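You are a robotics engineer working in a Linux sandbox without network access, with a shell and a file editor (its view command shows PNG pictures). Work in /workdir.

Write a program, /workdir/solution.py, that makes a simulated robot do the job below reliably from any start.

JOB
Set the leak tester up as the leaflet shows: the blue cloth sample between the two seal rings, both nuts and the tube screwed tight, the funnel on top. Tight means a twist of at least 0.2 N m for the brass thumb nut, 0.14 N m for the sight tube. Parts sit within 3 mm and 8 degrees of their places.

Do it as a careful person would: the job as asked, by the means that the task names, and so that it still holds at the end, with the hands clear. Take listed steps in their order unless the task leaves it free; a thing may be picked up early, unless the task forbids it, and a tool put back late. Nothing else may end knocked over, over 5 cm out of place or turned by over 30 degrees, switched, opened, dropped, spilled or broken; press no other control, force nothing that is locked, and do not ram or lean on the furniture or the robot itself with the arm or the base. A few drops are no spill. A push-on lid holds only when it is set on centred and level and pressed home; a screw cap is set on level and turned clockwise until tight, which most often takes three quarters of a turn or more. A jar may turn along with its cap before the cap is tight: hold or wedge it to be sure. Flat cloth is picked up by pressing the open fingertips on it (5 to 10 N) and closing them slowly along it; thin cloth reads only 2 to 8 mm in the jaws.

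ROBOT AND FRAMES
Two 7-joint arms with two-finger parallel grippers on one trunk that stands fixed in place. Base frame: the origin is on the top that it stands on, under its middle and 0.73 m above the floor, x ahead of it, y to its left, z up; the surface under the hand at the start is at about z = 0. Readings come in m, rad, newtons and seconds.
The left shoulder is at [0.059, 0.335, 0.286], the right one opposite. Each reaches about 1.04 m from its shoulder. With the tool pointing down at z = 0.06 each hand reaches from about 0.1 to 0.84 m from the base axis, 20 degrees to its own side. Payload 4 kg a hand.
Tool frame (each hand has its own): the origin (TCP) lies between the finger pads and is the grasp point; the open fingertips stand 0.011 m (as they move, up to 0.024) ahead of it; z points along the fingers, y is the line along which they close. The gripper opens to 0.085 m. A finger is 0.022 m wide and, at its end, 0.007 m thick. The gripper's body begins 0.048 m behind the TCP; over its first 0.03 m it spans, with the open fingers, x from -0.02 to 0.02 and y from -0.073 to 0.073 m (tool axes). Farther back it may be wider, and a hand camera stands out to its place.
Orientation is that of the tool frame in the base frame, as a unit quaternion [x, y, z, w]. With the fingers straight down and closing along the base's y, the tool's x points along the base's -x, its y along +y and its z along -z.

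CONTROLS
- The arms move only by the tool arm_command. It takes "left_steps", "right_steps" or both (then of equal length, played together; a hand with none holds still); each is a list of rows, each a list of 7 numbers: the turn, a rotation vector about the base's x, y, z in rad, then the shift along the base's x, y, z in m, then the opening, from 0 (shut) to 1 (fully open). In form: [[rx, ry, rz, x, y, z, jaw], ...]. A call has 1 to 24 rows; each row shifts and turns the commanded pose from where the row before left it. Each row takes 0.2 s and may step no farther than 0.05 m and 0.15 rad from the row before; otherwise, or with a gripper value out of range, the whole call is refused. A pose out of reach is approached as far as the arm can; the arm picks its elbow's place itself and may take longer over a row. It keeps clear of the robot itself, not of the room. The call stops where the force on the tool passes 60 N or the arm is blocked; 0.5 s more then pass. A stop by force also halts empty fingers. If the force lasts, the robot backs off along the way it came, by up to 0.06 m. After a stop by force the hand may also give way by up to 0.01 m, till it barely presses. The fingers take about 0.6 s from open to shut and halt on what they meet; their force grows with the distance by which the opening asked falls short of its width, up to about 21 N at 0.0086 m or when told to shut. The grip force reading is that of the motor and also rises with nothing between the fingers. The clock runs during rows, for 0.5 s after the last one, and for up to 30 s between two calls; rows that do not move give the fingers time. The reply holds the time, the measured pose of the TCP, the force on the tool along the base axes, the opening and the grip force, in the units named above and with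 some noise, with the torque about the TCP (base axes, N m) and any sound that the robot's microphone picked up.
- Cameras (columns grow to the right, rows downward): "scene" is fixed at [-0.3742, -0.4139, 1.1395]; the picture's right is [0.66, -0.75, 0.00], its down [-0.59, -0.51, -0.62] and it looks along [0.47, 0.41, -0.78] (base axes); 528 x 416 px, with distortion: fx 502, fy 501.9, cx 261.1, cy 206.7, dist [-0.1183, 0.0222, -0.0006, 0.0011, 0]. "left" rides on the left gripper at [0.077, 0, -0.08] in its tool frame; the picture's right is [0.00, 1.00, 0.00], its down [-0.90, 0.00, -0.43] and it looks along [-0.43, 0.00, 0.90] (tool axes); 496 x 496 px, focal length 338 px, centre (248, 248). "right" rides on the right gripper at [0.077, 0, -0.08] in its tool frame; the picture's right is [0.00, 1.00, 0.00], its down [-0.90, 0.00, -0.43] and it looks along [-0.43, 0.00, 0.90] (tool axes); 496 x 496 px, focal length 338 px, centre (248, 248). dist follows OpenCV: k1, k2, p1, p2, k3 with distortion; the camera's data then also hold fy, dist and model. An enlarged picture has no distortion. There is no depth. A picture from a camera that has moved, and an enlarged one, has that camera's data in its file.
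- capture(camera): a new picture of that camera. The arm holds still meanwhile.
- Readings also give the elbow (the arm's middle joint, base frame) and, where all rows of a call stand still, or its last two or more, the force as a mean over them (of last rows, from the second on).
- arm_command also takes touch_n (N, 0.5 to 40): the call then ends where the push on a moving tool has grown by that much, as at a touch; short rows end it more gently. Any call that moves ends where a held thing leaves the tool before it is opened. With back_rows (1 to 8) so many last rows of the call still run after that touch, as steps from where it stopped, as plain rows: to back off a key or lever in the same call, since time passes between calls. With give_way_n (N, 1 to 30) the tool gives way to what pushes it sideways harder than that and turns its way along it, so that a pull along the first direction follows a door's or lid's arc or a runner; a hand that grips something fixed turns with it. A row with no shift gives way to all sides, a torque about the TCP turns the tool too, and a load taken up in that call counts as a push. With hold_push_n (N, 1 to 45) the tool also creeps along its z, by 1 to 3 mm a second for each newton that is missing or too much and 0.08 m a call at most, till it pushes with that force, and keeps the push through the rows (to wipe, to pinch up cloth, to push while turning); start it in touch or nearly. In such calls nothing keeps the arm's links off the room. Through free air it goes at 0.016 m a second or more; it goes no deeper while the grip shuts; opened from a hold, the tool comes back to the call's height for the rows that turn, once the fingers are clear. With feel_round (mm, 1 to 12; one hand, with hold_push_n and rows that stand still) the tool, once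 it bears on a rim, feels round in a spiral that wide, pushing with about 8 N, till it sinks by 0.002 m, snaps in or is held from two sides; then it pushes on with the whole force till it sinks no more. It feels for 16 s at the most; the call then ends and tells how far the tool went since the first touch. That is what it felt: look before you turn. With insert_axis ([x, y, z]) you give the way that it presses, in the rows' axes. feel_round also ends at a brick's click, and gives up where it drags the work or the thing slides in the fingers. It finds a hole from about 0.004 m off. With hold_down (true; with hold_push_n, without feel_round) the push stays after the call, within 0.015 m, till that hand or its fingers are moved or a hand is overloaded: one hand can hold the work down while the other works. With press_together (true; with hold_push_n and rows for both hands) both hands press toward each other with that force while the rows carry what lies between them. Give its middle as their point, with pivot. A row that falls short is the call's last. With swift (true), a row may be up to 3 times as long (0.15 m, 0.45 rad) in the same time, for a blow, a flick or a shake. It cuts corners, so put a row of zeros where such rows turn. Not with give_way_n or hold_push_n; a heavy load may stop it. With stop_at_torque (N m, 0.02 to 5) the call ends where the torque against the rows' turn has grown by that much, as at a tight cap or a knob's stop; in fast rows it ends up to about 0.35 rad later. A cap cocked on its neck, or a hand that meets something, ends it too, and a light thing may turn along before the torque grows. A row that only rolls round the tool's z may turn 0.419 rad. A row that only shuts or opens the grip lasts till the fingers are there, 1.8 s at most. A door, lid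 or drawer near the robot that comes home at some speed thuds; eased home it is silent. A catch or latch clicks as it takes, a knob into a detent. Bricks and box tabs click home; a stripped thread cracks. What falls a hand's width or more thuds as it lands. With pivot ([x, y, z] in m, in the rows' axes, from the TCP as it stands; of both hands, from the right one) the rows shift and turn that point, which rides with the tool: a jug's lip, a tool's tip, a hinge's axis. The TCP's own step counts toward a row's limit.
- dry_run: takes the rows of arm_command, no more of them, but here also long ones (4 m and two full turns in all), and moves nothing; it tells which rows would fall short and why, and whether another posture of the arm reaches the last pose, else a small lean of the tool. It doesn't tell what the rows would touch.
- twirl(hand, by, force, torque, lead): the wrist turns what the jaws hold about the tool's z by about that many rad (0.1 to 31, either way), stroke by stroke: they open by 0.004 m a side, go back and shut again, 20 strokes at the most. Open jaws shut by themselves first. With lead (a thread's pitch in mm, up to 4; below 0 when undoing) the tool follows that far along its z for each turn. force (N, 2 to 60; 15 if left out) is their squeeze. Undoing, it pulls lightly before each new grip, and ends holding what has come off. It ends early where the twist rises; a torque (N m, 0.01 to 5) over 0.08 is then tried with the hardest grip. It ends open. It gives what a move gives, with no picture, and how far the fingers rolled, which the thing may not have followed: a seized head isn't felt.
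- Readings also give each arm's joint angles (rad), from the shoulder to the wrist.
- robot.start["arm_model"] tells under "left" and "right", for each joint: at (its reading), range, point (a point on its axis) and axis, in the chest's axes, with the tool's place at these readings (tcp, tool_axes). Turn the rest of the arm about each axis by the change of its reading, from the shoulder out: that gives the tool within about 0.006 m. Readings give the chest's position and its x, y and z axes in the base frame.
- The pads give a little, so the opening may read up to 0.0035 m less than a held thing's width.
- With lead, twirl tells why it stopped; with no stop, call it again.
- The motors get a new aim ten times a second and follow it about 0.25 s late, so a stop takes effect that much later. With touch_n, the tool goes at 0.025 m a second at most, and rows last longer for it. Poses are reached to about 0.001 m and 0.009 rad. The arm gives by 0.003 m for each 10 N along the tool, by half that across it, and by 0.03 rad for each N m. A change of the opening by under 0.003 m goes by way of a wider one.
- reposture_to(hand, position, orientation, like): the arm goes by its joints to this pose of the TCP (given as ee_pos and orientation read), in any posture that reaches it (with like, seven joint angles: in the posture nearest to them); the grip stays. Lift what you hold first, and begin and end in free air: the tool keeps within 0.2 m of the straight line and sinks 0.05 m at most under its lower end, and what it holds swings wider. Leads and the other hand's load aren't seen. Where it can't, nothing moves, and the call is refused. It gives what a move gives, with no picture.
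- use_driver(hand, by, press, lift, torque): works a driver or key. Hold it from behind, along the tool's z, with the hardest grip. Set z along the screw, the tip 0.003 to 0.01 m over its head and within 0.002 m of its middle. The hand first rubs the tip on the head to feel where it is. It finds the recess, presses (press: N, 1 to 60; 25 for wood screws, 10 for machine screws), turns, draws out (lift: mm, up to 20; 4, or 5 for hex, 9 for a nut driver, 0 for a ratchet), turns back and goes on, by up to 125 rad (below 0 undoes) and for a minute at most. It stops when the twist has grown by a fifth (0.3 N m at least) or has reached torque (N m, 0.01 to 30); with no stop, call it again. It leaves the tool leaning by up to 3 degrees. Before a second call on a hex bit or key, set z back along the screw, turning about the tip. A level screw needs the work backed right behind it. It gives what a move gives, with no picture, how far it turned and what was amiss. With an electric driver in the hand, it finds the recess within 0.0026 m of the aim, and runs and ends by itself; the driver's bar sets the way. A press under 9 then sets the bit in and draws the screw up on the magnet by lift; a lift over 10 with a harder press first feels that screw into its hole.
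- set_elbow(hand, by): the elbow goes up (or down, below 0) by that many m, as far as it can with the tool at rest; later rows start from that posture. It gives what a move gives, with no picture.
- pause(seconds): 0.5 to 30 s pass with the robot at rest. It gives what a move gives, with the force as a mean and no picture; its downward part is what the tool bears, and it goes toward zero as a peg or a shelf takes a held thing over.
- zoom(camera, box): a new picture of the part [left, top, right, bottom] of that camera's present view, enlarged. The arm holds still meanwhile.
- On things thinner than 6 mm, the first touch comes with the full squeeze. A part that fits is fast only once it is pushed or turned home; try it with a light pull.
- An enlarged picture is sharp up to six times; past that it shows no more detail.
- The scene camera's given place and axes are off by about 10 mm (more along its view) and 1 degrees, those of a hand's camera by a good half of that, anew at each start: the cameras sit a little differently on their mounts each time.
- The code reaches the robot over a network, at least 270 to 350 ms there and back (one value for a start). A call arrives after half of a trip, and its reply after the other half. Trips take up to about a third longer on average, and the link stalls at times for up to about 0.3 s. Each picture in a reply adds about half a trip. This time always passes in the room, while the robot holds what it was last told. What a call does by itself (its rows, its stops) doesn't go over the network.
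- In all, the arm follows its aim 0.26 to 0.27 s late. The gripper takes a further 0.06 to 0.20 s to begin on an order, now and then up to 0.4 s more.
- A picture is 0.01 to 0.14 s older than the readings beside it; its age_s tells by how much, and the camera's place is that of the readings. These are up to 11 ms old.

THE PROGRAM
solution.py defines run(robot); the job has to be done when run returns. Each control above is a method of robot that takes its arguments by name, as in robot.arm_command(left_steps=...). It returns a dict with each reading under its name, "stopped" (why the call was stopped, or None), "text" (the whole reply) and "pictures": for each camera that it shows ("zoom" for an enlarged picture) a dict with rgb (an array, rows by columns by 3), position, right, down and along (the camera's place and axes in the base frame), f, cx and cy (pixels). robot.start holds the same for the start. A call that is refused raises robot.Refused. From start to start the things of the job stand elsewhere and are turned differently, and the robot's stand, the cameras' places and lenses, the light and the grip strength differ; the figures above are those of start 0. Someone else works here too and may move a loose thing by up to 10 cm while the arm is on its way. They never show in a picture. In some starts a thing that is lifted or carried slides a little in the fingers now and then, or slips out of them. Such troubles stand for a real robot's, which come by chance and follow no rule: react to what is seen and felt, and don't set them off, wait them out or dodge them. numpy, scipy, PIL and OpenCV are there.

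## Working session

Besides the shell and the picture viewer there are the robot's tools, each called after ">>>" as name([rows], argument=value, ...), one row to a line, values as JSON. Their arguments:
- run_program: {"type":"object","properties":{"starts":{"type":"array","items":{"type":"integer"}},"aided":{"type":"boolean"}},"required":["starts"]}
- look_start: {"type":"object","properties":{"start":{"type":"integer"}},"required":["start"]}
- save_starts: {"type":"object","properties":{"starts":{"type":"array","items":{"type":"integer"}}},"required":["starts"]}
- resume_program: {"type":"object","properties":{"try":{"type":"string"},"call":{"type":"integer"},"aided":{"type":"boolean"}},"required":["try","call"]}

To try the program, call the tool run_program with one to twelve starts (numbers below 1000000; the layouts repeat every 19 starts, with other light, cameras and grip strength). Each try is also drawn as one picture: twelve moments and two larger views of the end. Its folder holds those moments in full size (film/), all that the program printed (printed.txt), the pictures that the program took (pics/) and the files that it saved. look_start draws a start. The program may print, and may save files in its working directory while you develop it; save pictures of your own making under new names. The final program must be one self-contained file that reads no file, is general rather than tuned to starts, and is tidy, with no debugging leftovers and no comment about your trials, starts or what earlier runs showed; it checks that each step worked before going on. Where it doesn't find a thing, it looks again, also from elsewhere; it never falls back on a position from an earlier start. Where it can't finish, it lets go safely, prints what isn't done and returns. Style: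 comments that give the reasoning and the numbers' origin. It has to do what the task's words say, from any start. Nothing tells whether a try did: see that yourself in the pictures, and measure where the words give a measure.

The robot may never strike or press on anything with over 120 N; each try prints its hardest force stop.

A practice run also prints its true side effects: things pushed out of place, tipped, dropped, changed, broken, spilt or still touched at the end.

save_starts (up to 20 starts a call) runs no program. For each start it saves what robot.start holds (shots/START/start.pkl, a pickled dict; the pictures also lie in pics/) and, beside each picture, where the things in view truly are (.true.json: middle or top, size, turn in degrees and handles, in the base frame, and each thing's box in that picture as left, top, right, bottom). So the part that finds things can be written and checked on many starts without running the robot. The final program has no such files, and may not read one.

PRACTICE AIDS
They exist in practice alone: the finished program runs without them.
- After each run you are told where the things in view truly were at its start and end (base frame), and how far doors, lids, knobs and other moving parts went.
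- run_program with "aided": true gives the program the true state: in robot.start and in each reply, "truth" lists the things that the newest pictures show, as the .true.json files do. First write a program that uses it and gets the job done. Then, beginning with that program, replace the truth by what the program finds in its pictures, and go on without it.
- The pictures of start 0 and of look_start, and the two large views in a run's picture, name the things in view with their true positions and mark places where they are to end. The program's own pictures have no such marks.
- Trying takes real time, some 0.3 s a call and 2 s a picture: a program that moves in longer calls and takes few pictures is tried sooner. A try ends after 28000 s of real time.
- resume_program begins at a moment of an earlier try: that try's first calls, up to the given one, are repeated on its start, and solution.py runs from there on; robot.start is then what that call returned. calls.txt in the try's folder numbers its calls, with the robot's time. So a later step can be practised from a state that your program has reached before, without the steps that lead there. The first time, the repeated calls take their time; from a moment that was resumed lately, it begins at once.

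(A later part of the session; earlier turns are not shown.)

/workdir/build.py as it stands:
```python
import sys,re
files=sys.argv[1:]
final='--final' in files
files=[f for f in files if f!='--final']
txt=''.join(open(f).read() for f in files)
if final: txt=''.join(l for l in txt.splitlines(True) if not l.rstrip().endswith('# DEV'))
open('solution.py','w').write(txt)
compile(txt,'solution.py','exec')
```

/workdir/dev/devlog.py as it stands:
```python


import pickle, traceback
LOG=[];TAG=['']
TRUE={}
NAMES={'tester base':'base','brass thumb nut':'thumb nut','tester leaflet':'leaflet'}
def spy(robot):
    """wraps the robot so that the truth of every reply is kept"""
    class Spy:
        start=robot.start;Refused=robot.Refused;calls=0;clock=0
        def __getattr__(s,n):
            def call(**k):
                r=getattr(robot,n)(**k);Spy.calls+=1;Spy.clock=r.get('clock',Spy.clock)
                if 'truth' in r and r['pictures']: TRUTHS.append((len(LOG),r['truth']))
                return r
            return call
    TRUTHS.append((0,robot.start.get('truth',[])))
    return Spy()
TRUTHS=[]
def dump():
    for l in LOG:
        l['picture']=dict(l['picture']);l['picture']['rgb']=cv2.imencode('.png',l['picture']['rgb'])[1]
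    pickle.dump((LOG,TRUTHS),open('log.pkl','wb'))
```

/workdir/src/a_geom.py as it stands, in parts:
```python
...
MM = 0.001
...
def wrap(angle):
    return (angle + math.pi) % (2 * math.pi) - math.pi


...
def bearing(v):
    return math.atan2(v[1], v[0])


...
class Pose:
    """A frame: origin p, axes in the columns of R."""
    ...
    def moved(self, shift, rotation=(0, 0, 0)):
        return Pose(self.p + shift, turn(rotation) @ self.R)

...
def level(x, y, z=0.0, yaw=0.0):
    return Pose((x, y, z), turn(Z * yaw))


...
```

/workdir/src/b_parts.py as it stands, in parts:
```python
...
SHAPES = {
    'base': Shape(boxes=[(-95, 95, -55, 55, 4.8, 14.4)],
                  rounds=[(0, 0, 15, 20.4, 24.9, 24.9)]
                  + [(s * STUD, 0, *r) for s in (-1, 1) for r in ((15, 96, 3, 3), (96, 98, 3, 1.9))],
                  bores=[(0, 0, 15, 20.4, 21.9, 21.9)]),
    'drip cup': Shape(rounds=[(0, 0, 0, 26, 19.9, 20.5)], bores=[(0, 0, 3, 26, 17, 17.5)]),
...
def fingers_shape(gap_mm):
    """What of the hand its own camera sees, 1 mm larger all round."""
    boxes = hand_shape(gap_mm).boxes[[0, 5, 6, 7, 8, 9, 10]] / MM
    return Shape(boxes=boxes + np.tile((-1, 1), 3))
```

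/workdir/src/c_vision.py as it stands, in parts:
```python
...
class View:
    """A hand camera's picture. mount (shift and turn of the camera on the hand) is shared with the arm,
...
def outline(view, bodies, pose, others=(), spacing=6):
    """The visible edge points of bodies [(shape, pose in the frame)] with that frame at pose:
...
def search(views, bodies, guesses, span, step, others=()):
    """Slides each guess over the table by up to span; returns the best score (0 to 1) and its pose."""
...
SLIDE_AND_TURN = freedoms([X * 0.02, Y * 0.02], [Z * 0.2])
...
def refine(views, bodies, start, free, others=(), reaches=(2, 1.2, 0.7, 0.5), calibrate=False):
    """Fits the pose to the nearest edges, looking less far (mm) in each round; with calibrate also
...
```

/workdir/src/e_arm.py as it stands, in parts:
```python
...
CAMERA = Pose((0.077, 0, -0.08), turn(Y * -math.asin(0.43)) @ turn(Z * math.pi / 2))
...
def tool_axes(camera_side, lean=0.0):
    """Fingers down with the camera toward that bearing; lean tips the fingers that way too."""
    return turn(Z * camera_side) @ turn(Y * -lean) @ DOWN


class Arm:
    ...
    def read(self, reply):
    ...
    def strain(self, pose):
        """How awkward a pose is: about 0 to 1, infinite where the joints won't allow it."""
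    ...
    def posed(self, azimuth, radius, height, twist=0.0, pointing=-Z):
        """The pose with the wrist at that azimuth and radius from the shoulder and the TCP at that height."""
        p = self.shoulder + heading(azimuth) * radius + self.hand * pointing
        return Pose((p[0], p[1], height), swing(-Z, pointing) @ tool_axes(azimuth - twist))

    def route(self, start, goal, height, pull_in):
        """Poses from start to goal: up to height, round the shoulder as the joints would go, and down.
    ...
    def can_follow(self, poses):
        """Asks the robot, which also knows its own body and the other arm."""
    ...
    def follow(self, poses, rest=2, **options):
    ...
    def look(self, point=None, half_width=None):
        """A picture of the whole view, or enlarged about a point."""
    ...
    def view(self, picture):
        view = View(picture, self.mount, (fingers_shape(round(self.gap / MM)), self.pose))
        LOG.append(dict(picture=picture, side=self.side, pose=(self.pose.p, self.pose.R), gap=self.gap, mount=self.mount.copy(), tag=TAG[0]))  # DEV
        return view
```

View /workdir/v/s.png

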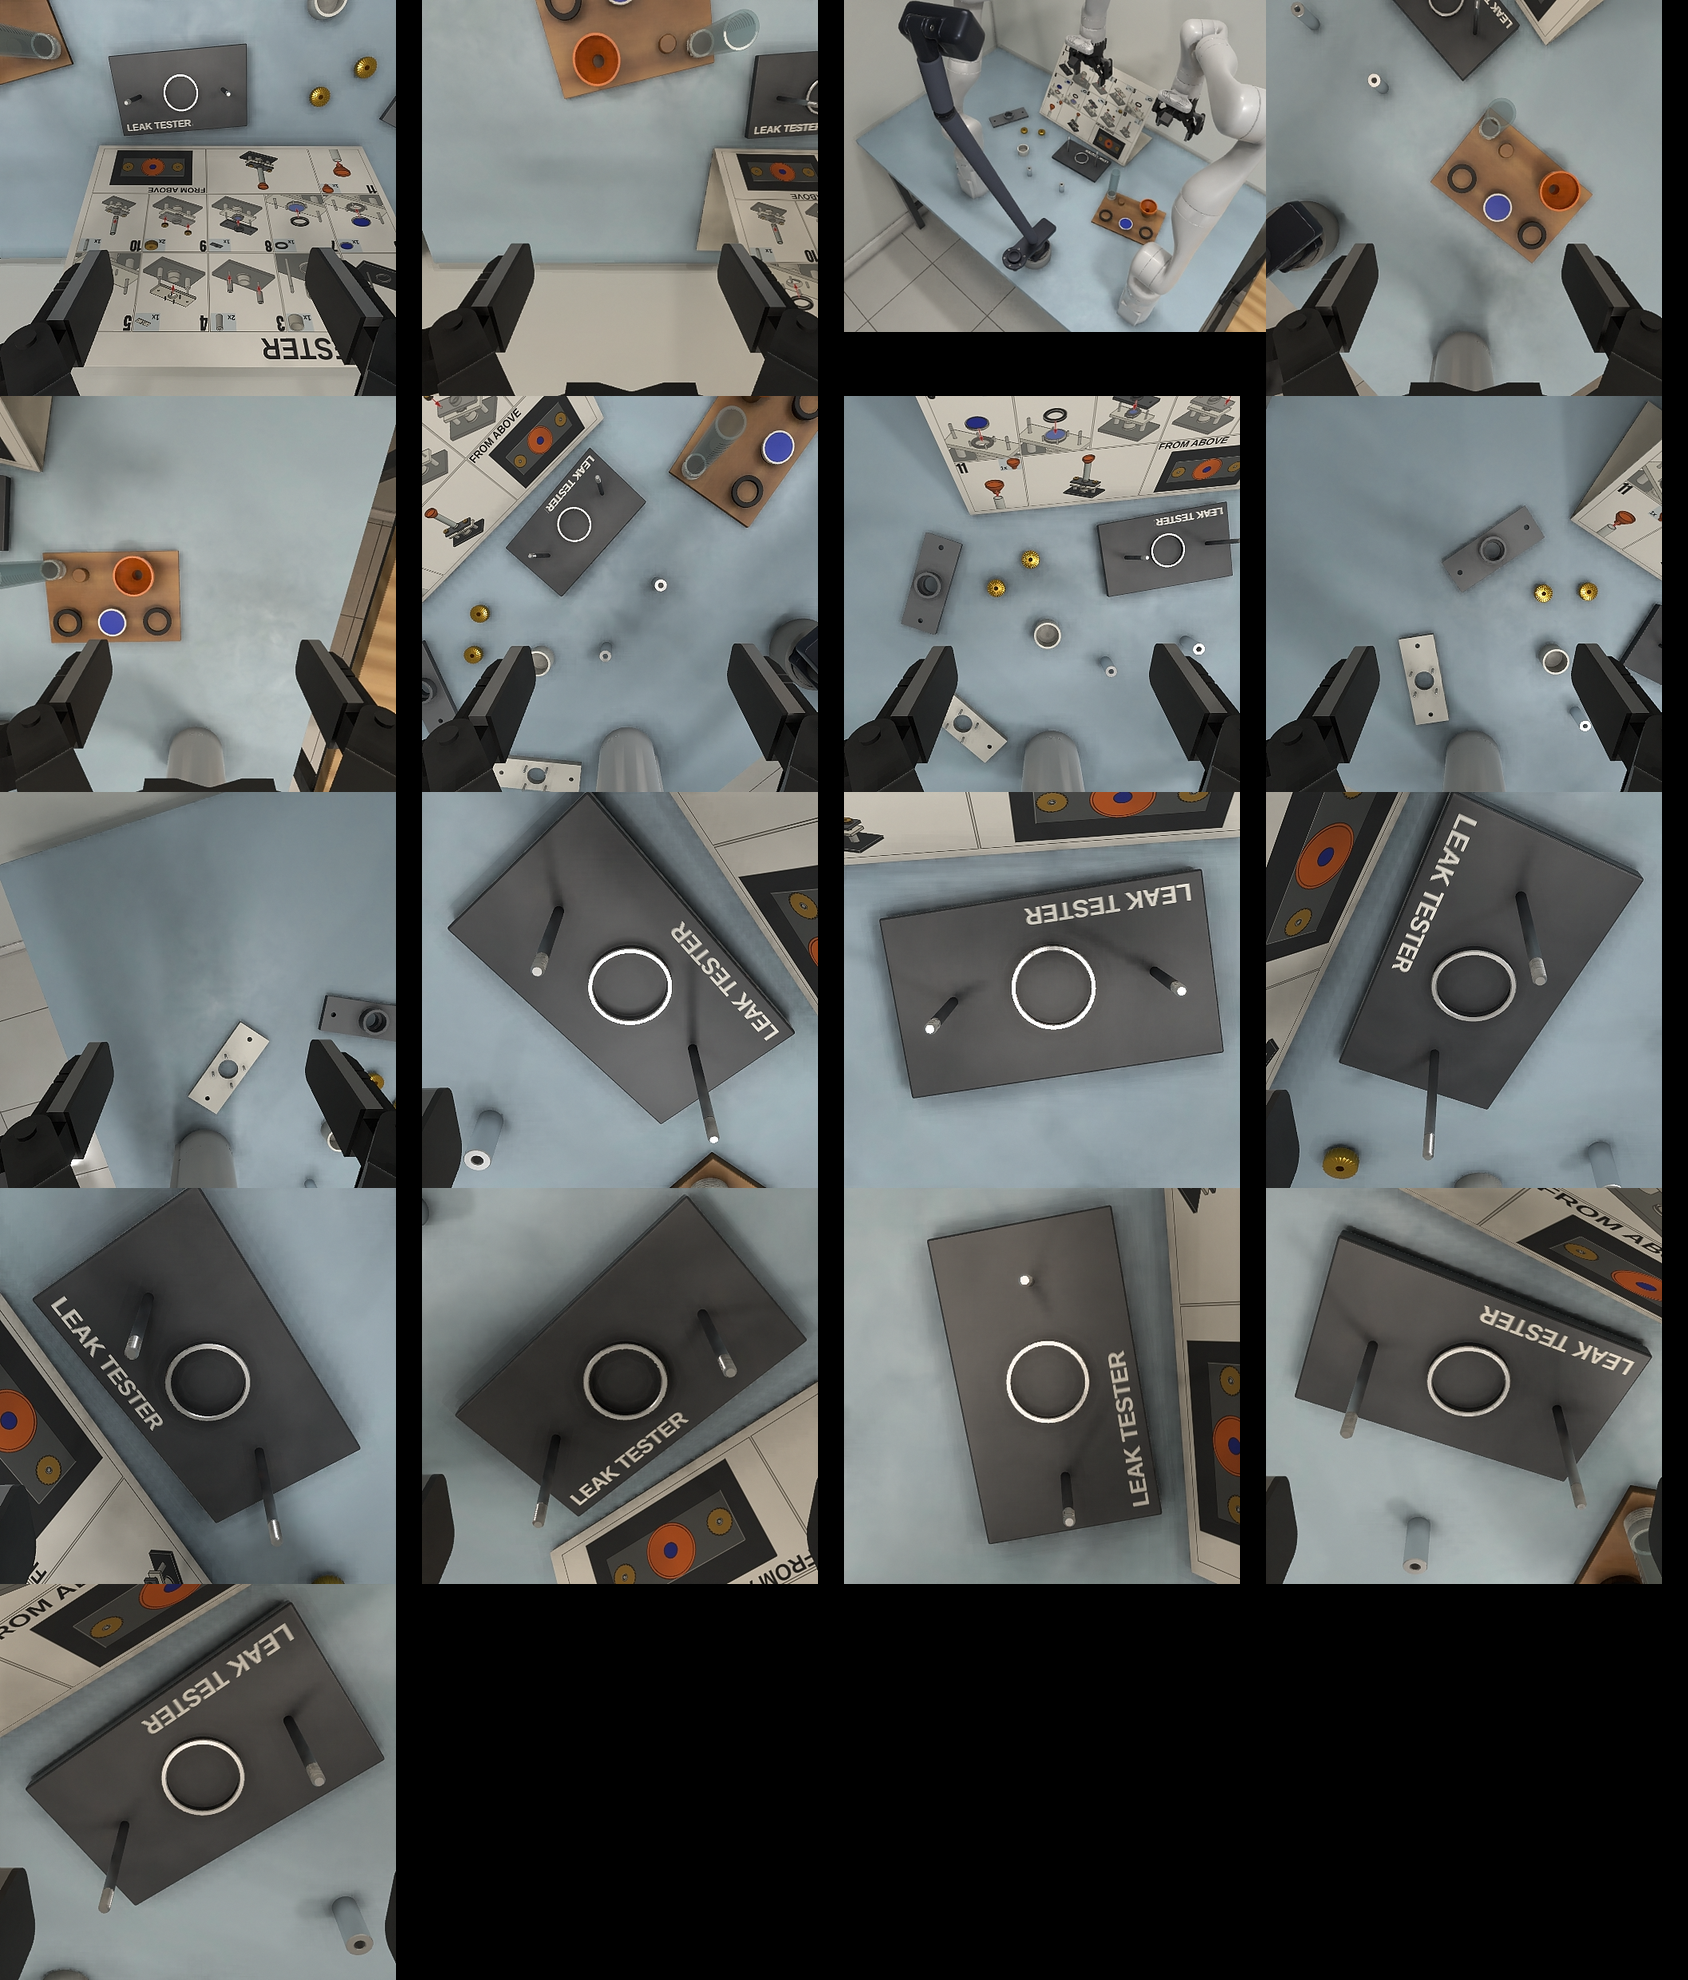

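```bash
cd /workdir && cat > dev/off.py <<'EOF'
# offline helpers: exec the src modules, load logs
import pickle,glob,sys,os,time,json
for f in ['a_geom','b_parts','c_vision','d_find']:
    if os.path.exists(f'/workdir/src/{f}.py'): exec(compile(open(f'/workdir/src/{f}.py').read(),f'src/{f}.py','exec'))
NAMES={'tester base':'base','brass thumb nut':'thumb nut','tester leaflet':'leaflet'}
np.set_printoptions(precision=2,suppress=True,linewidth=170)
def load(run,own_mount=False):
    LOG,TR=pickle.load(open(f'{run}/log.pkl','rb'))[:2]
    mounts={'left':np.zeros(6),'right':np.zeros(6)};out=[]
    for i,l in enumerate(LOG):
        p=dict(l['picture']);p['rgb']=cv2.imdecode(p['rgb'],1)
        v=View(p,l['mount'].copy() if own_mount else mounts[l['side']],(fingers_shape(round(l['gap']/MM)),Pose(*l['pose'])))
        v.tag=l['tag'];v.side=l['side'];v.i=i;v.tool=Pose(*l['pose']);v.gap=l['gap'];v.logged=l['mount']
        v.truth=[t for k,ts in TR if k==i for t in ts]
        out.append(v)
    things={}
    for k,ts in TR:
        for t in ts: things.setdefault((NAMES.get(t['name'],t['name']),tuple(np.round(t['centre'],2))),t)
    return out,[(k[0],t) for k,t in things.items()]
def tpose(name,t):
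    return level(*t['centre'][:2],t['foot_top_z'][0],np.radians(t['yaw']))
def draw(view,bodies,pose,scale=2,img=None,col=(255,0,0),others=(),spacing=5):
    if img is None: img=cv2.resize(view.rgb,None,fx=scale,fy=scale,interpolation=cv2.INTER_CUBIC)
    P,px,n=outline(view,bodies,pose,others,spacing)
    for p in px: cv2.circle(img,tuple(int(round(c)) for c in (p+.5)*scale-.5),1 if scale>1 else 0,col,-1)
    return img
def save(imgs,name,cols=2):
    h=max(i.shape[0] for i in imgs);w=max(i.shape[1] for i in imgs);rows=(len(imgs)+cols-1)//cols
    S=np.zeros((rows*h,cols*w,3),np.uint8)
    for k,i in enumerate(imgs): S[k//cols*h:k//cols*h+i.shape[0],k%cols*w:k%cols*w+i.shape[1]]=i
    cv2.imwrite(f'/workdir/v/{name}.png',S[...,::-1])
EOF
cat > dev/t1.py <<'EOF'
exec(open('dev/off.py').read())
for run in sys.argv[1:]:
    V,T=load(run)
    t=[t for n,t in T if n=='base'][0];B=tpose('base',t);bod=[(SHAPES['base'],Pose())]
    print(run,B.p,t['yaw'])
    for side in ('left','right'):
        vs=[v for v in V if v.tag=='calib' and v.side==side]
        t0=time.time()
        g=B.moved([.005,-.004,0],Z*.03)
        # each view alone first
        each=[]
        for v in vs:
            s,p=search([v],bod,[g.moved(0,Z*a) for a in np.arange(-.06,.061,.015)],.02,.001)
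            p,q=refine([v],bod,p,SLIDE_AND_TURN);each.append(p)
            print('   ',round(s,2),round(q,2),(p.p-B.p)*1e3)
        g=level(*np.mean([p.p for p in each],0),each[0].yaw)
        for reaches in ((10,6,4,2.5),(2,1.2,.7,.5)):
            g,q=refine(vs,bod,g,SLIDE_AND_TURN,reaches=reaches,calibrate=True)
            print(side,len(vs),(g.p-B.p)*1e3,'%.2f'%np.degrees(wrap(g.yaw-B.yaw)),round(q,2),vs[0].mount*1e3,round(time.time()-t0,1))
        for v in vs:
            p,q=refine([v],bod,g,SLIDE_AND_TURN);print('     ',(p.p-g.p)*1e3,round(q,2))
    save([draw(v,bod,g) for v in vs],'c')
EOF
python3 dev/t1.py runs/006_start0 runs/006_start7 runs/006_start8
```

```text
runs/006_start0 [0.39 0.12 0.  ] 94.0
    0.69 0.62 [ 6.35 -2.06  0.  ]
    0.66 0.53 [ 1.48 -5.86  0.  ]
    0.73 0.54 [-3.38 -3.6   0.  ]
    0.6 0.56 [-4.63  3.09  0.  ]
left 4 [0.65 0.31 0.  ] 0.26 0.96 [-3.83  1.22 -3.79  0.35 -6.77  5.21] 2.7
left 4 [0.76 0.48 0.  ] -0.27 0.9 [-3.37  0.68 -3.   -1.88 -8.38 14.19] 2.9
      [-0.04 -0.12  0.  ] 0.94
      [ 0.05 -0.02  0.  ] 0.83
      [0.11 0.05 0.  ] 0.96
      [-0.16 -0.03  0.  ] 0.9
    0.52 0.48 [2.86 2.39 0.  ]
    0.57 0.47 [3.42 2.16 0.  ]
    0.56 0.57 [5.88 1.91 0.  ]
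    0.62 0.51 [ 0.41 -1.76  0.  ]
right 4 [0.63 0.46 0.  ] -0.24 0.97 [-2.55  2.6  -8.25  1.31 -1.86 -0.64] 2.8
right 4 [0.72 0.43 0.  ] -0.13 0.9 [-2.63  3.18 -8.2   2.54 -1.44 -2.36] 3.0
      [-0.07  0.03  0.  ] 0.92
      [ 0.   -0.06  0.  ] 0.83
      [ 0.07 -0.05  0.  ] 0.9
      [-0.03  0.09  0.  ] 0.93
runs/006_start7 [0.3  0.14 0.  ] 123.0
    0.65 0.53 [ 4.22 -2.08  0.  ]
    0.76 0.59 [ 0.74 -4.47  0.  ]
    0.68 0.57 [-2.67 -4.51  0.  ]
    0.63 0.55 [-3.89  2.    0.  ]
left 4 [ 0.14 -0.06  0.  ] 0.49 0.96 [-3.84 -0.52 -2.57 -5.58 -1.46  1.92] 2.6
left 4 [0.21 0.03 0.  ] 0.28 0.9 [-3.71  0.13 -2.23 -4.19 -2.11  5.08] 2.7
      [-0.03  0.08  0.  ] 0.87
      [-0.02  0.    0.  ] 0.88
      [-0.01 -0.15  0.  ] 0.96
      [0.1  0.06 0.  ] 0.87
    0.63 0.52 [ 8.48 -7.05  0.  ]
    0.57 0.42 [ 0.14 -6.67  0.  ]
    0.55 0.44 [-2.63 -3.41  0.  ]
    0.64 0.41 [-4.29  5.37  0.  ]
right 4 [0.21 0.15 0.  ] -0.08 0.97 [  3.93  -5.7  -13.22  -0.5   -6.89  -5.13] 2.4
right 4 [0.27 0.17 0.  ] 0.08 0.89 [  3.93  -5.74 -13.37  -0.83  -6.78  -7.88] 2.5
      [-0.04  0.04  0.  ] 0.93
      [ 0.01 -0.04  0.  ] 0.87
      [-0.01 -0.01  0.  ] 0.82
      [-0.    0.01  0.  ] 0.89
runs/006_start8 [0.23 0.06 0.  ] 16.0
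    0.68 0.45 [2.71 2.29 0.  ]
    0.67 0.52 [2.21 0.81 0.  ]
    0.55 0.42 [ 4.13 -2.55  0.  ]
    0.57 0.42 [-0.69 -1.48  0.  ]
left 4 [0.99 0.57 0.  ] 0.42 0.97 [-0.65 -0.35 -6.06 -5.53  3.66  0.42] 2.3
left 4 [0.95 0.55 0.  ] 0.46 0.88 [-0.8  -0.31 -6.   -5.74  4.2  -0.09] 2.4
      [-0.01  0.    0.  ] 0.96
      [-0.  0.  0.] 0.88
      [-0.04 -0.16  0.  ] 0.82
      [0.09 0.06 0.  ] 0.87
    0.79 0.73 [-0.72  8.8   0.  ]
    0.79 0.76 [8.06 5.8  0.  ]
    0.82 0.87 [ 9.72 -1.17  0.  ]
    0.84 0.89 [ 3.34 -7.89  0.  ]
right 4 [0.81 0.32 0.  ] 0.26 0.97 [-4.31  4.37  2.31 -0.27 -8.85  3.46] 2.6
right 4 [0.76 0.35 0.  ] -0.00 0.83 [-4.07  4.89  2.4   1.08 -9.77  7.83] 2.7
      [ 0.09 -0.06  0.  ] 0.84
      [ 0.01 -0.02  0.  ] 0.88
      [0.48 0.44 0.  ] 0.95
      [-0.19 -0.07  0.  ] 0.94
```

```bash
cd /workdir && cat dev/dims.py | head -70; cat > dev/e5.py <<'EOF'
def true(name,k=0):
    out={}
    for i,ts in TRUTHS:
        for t in ts:
            if NAMES.get(t['name'],t['name'])==name: out.setdefault(tuple(np.round(t['centre'],2)),t)
    return list(out.values())[k]
def goto(arm,goal,h=.3):
    path=arm.route(arm.pose,goal,h,0)
    ok=arm.can_follow(path)
    if ok: arm.follow(path)
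    return ok
def run(robot):
    robot=spy(robot)
    try:
        L,R=Arm(robot,'left'),Arm(robot,'right')
        lf=true('leaflet');lf=level(*lf['centre'][:2],0,np.radians(lf['yaw']))
        goto(L,L.posed(1.,.25,.33,1.2))
        b=true('base');B=np.r_[b['centre'][:2],.02];a=R
        az=bearing(B-a.shoulder)
        for tw,lean,d,off in ((-1.5,0,.3,.05),(-.5,.3,.4,-.08),(.5,-.15,.3,0),(1.5,0,.3,.05),(0,0.2,.3,.08)):
            Rm=tool_axes(az-tw,lean);c=Pose((0,0,0),Rm)*CAMERA
            g=Pose(B-c.axis*d-c.p+c.R[:,0]*off,Rm)
            TAG[0]='calib'
            if a.strain(g)<9 and goto(a,g,.22): a.look(B,.115)
        B=np.r_[true('parts board')['centre'][:2],.02];az=bearing(B-a.shoulder)
        for tw,lean,d in ((0,.43,.3),(1.5,0,.3),(-1.5,-.3,.36),(2.4,-.5,.42)):
            Rm=tool_axes(az-tw,lean);c=Pose((0,0,0),Rm)*CAMERA
            g=Pose(B-c.axis*d-c.p,Rm)
            if a.strain(g)<9 and goto(a,g,.22):
                TAG[0]='board';a.look(B,.13)
                for n,k,w in (('seal ring',0,.035),('sample hoop',0,.035),('funnel',0,.045),('sight tube',0,.085)):
                    TAG[0]=n;a.look(np.array(true(n,k)['centre']),w)
            else: print('skip',tw)
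    except Exception: traceback.print_exc()
    dump()
EOF
python3 build.py src/a_geom.py src/b_parts.py src/c_vision.py src/e_arm.py dev/devlog.py dev/e5.py
```

```text
import sys,pickle; sys.path.insert(0,'old')
from geom import *
from PIL import Image
def draw(view,items,scale=2):
    im=cv2.resize(view.rgb,None,fx=scale,fy=scale,interpolation=cv2.INTER_CUBIC)
    for sh,pose in items:
        P,uv,n,I=outline(view,sh,pose)
        for u in uv: cv2.circle(im,tuple(np.round((u+.5)*scale*16-8).astype(int)),16,(255,0,0),-1,cv2.LINE_AA,4)
    return im
def tagfit(views,shape,pose,reach_mm):
    """per edge tag: median radial / vertical residual"""
    rows={}
    for v in views:
        P,uv,n,I=outline(v,shape,pose,4)
        sc=np.linalg.norm(v.camera().p-pose.p)/v.f*1e3
        off,g=match(v,uv,n,reach_mm/sc)
        for tag in set(I):
            k=(I==tag)&(g>1)
            if k.sum()<4: continue
            Q=P[k]
            if tag[0] in 'cs':
                c=np.vstack([shape.rounds,shape.bores])[int(tag[1:].split('_')[0])]
                D=[unit(np.c_[Q[:,:2]-c[:2],np.zeros(len(Q))]),Z]+([X,Y] if c[0] else [])
            else:
                hx,hy=shape.boxes[0][:2]
                D=[np.outer(np.sign(Q[:,0])*(abs(Q[:,0])>hx-1e-6),X),np.outer(np.sign(Q[:,1])*(abs(Q[:,1])>hy-1e-6),Y),Z]
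            J=np.column_stack([((v.project(pose(Q+1e-3*d))-uv[k])*n[k]).sum(1) for d in D])
            rows.setdefault(str(tag),[]).append(np.c_[J,off[k],g[k]]*sc)
    for tag in sorted(rows):
        A=np.vstack(rows[tag]);J,b=A[:,:-2],A[:,-2]
        s=least_squares(lambda x:np.r_[J@x-b,x*.02],np.zeros(J.shape[1]),loss='cauchy',f_scale=.1)
        print('  ',tag,len(b),'d(r|x,y;z)',np.round(s.x,2),'res',np.round(np.median(abs(s.fun)),2),'g',np.round(np.median(A[:,-1]),1))
def fit(views,shape,x0,mkpose,reaches,mount=None):
    x=np.array(x0,float)
    for reach in reaches:
        obs=[]
        for v in views:
            pose=mkpose(x);P,uv,n,I=outline(v,shape,pose)
            sc=np.linalg.norm(v.camera().p-pose.p)/v.f*1e3
            off,g=match(v,uv,n,max(reach/sc,1.5));k=g>2
            obs.append((v,P[k],uv[k]+n[k]*off[k,None],n[k],sc))
        def res(y):
            pose=mkpose(y[:len(x)])
            return np.concatenate([((v.project(pose(P),v.camera(y[len(x):] if mount is not None else None))-uv)*n).sum(1)*sc for v,P,uv,n,sc in obs])
        s=least_squares(res,np.r_[x,mount] if mount is not None else x,loss='cauchy',f_scale=reach/5,x_scale=1e-3)
        x=s.x[:len(x)]
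        if mount is not None: mount[:]=s.x[len(x):]
    print('fit',np.round(s.x*1e3,2),'med',np.median(abs(s.fun)).round(3))
    return mkpose(x)
def zv(log,tag,m): return [View(r['pictures']['zoom'],m) for t,r in log if t==tag and 'zoom' in r['pictures']]
if __name__=='__main__':
    log=pickle.load(open('runs/004_start0/log.pkl','rb'));log3=pickle.load(open('runs/003_start0/log.pkl','rb'))
    m=np.array([-4.58,1.17,-2.2,0.12,-4.71,7.59])/1e3
    V=zv(log,'basez',m);VR=zv(log,'ring',m)
    sh=Shape(boxes=[(95,55,0,12)],rounds=[(0,0,12,20,24.5,24.5),(58,0,12,96,3,3),(-58,0,12,96,3,3),(58,0,96,98,3,1.7),(-58,0,96,98,3,1.7)],bores=[(0,0,12,20,21.5,21.5)])
    pose=fit(V+VR,sh,[.388,.1243,np.radians(94)],lambda x:flat(x[0],x[1],0,x[2]),[3,2,1])
    tagfit(V+VR,sh,pose,2)
    Image.fromarray(np.vstack([np.hstack([draw(W[i],[(sh,pose)],1.5) for i in (2,7)]) for W in (V,VR)])).save('v/a.png')
```

>>> run_program(starts=[0,5,13], aided=true)

```text
start 0: the program ran to its end; ended at 69 s after 42 calls; force stops 0; side effects: none; picture: runs/007_start0/film.png
truly, at the start (base frame, m): tester base middle [0.387, 0.124, 0.049], turned 94.0 degrees; drip cup middle [0.279, 0.314, 0.013], turned 17.0 degrees; spacer post middle [0.239, 0.094, 0.02], turned -11.0 degrees; spacer post middle [0.218, 0.225, 0.02], turned 91.0 degrees; seal ring middle [0.249, -0.086, 0.019], turned -77.0 degrees; seal ring middle [0.279, -0.223, 0.019], turned -77.0 degrees; sample hoop middle [0.264, -0.155, 0.019], turned -77.0 degrees; socket plate middle [0.374, 0.485, 0.011], turned -25.0 degrees; funnel middle [0.346, -0.182, 0.034], turned -77.0 degrees; brass thumb nut middle [0.396, 0.327, 0.007], turned 36.0 degrees; brass thumb nut middle [0.358, 0.384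, 0.007], turned -118.0 degrees; sight tube middle [0.326, -0.054, 0.078], turned -104.0 degrees; tester leaflet middle [0.564, 0.198, 0.133], turned -91.0 degrees; parts board middle [0.3, -0.147, 0.014], turned -77.0 degrees
truly, at the end (base frame, m): tester base middle [0.387, 0.124, 0.049], turned 94.0 degrees; drip cup middle [0.279, 0.314, 0.013], turned 17.0 degrees; spacer post middle [0.239, 0.094, 0.02], turned -11.0 degrees; spacer post middle [0.218, 0.225, 0.02], turned 91.0 degrees; pinned plate middle [0.139, 0.47, 0.011], turned -140.0 degrees; seal ring middle [0.249, -0.086, 0.019], turned -77.0 degrees; seal ring middle [0.279, -0.223, 0.019], turned -77.0 degrees; sample hoop middle [0.264, -0.155, 0.019], turned -77.0 degrees; socket plate middle [0.374, 0.485, 0.011], turned -25.0 degrees; funnel middle [0.346, -0.182, 0.034], turned -77.0 degrees; brass thumb nut middle [0.396, 0.327, 0.007], turned 36.0 degrees; brass thumb nut middle [0.358, 0.384, 0.007], turned -118.0 degrees; sight tube middle [0.326, -0.054, 0.078], turned -104.0 degrees; parts board middle [0.3, -0.147, 0.014], turned -77.0 degrees
skip 0

start 5: the program ran to its end; ended at 72 s after 43 calls; force stops 0; side effects: none; picture: runs/007_start5/film.png
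truly, at the start (base frame, m): tester base middle [0.243, 0.128, 0.049], turned -81.0 degrees; drip cup middle [0.447, -0.099, 0.013], turned -99.0 degrees; spacer post middle [0.131, 0.238, 0.02], turned -64.0 degrees; spacer post middle [0.195, 0.309, 0.02], turned -174.0 degrees; pinned plate middle [0.335, 0.358, 0.011], turned -97.0 degrees; seal ring middle [0.284, -0.1, 0.019], turned -107.0 degrees; seal ring middle [0.243, -0.234, 0.019], turned -107.0 degrees; sample hoop middle [0.263, -0.167, 0.019], turned -107.0 degrees; socket plate middle [0.465, 0.374, 0.011], turned 41.0 degrees; funnel middle [0.308, -0.283, 0.03], turned -59.0 degrees; brass thumb nut middle [0.462, 0.14, 0.007], turned 60.0 degrees; brass thumb nut middle [0.478, 0.243, 0.007], turned -175.0 degrees; sight tube middle [0.383, -0.004, 0.015], turned 163.0 degrees; tester leaflet middle [0.619, 0.03, 0.133], turned -90.0 degrees; parts board middle [0.298, -0.178, 0.014], turned -107.0 degrees
truly, at the end (base frame, m): tester base middle [0.243, 0.128, 0.049], turned -81.0 degrees; drip cup middle [0.447, -0.099, 0.013], turned -99.0 degrees; spacer post middle [0.131, 0.238, 0.02], turned -64.0 degrees; spacer post middle [0.195, 0.309, 0.02], turned -174.0 degrees; pinned plate middle [0.335, 0.358, 0.011], turned -97.0 degrees; seal ring middle [0.284, -0.1, 0.019], turned -107.0 degrees; seal ring middle [0.243, -0.234, 0.019], turned -107.0 degrees; sample hoop middle [0.263, -0.167, 0.019], turned -107.0 degrees; socket plate middle [0.465, 0.374, 0.011], turned 41.0 degrees; funnel middle [0.308, -0.283, 0.03], turned -59.0 degrees; brass thumb nut middle [0.462, 0.14, 0.007], turned 60.0 degrees; brass thumb nut middle [0.478, 0.243, 0.007], turned -175.0 degrees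; sight tube middle [0.383, -0.004, 0.015], turned 163.0 degrees; parts board middle [0.298, -0.178, 0.014], turned -107.0 degrees
skip 0

start 13: the program ran to its end; ended at 74 s after 42 calls; force stops 0; side effects: none; picture: runs/007_start13/film.png
truly, at the start (base frame, m): tester base middle [0.297, 0.054, 0.049], turned 162.0 degrees; drip cup middle [0.188, 0.267, 0.013], turned 2.0 degrees; spacer post middle [0.283, 0.312, 0.02], turned -122.0 degrees; spacer post middle [0.365, 0.29, 0.02], turned -18.0 degrees; pinned plate middle [0.108, 0.46, 0.011], turned 3.0 degrees; seal ring middle [0.271, -0.133, 0.019], turned -73.0 degrees; seal ring middle [0.313, -0.266, 0.019], turned -73.0 degrees; sample hoop middle [0.292, -0.199, 0.019], turned -73.0 degrees; socket plate middle [0.373, 0.417, 0.011], turned -92.0 degrees; funnel middle [0.408, -0.284, 0.023], turned 46.0 degrees; brass thumb nut middle [0.409, 0.199, 0.007], turned -69.0 degrees; brass thumb nut middle [0.536, 0.38, 0.007], turned -18.0 degrees; sight tube middle [0.346, -0.088, 0.078], turned -138.0 degrees; tester leaflet middle [0.568, 0.127, 0.133], turned -89.0 degrees; parts board middle [0.327, -0.188, 0.014], turned -73.0 degrees
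truly, at the end (base frame, m): tester base middle [0.297, 0.054, 0.049], turned 162.0 degrees; drip cup middle [0.188, 0.267, 0.013], turned 2.0 degrees; spacer post middle [0.283, 0.312, 0.02], turned -122.0 degrees; spacer post middle [0.365, 0.29, 0.02], turned -18.0 degrees; pinned plate middle [0.108, 0.46, 0.011], turned 3.0 degrees; seal ring middle [0.271, -0.133, 0.019], turned -73.0 degrees; seal ring middle [0.313, -0.266, 0.019], turned -73.0 degrees; sample hoop middle [0.292, -0.199, 0.019], turned -73.0 degrees; socket plate middle [0.373, 0.417, 0.011], turned -92.0 degrees; funnel middle [0.408, -0.284, 0.023], turned 46.0 degrees; brass thumb nut middle [0.409, 0.199, 0.007], turned -69.0 degrees; brass thumb nut middle [0.536, 0.38, 0.007], turned -18.0 degrees; sight tube middle [0.346, -0.088, 0.078], turned -138.0 degrees; parts board middle [0.327, -0.188, 0.014], turned -73.0 degrees
skip 0
```

```bash
cd /workdir && cat > dev/t2.py <<'EOF'
exec(open('dev/off.py').read())
ims=[]
for run in sys.argv[1:]:
    V,T=load(run)
    ims+= [v.rgb for v in V if v.tag!='calib']
save([cv2.resize(i,None,fx=.75,fy=.75,interpolation=cv2.INTER_AREA) for i in ims],'c',5)
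EOF
python3 dev/t2.py runs/007_start0; cp v/c.png v/c0.png;python3 dev/t2.py runs/007_start5; cp v/c.png v/c1.png;python3 dev/t2.py runs/007_start13
```

```text
(no output)
```

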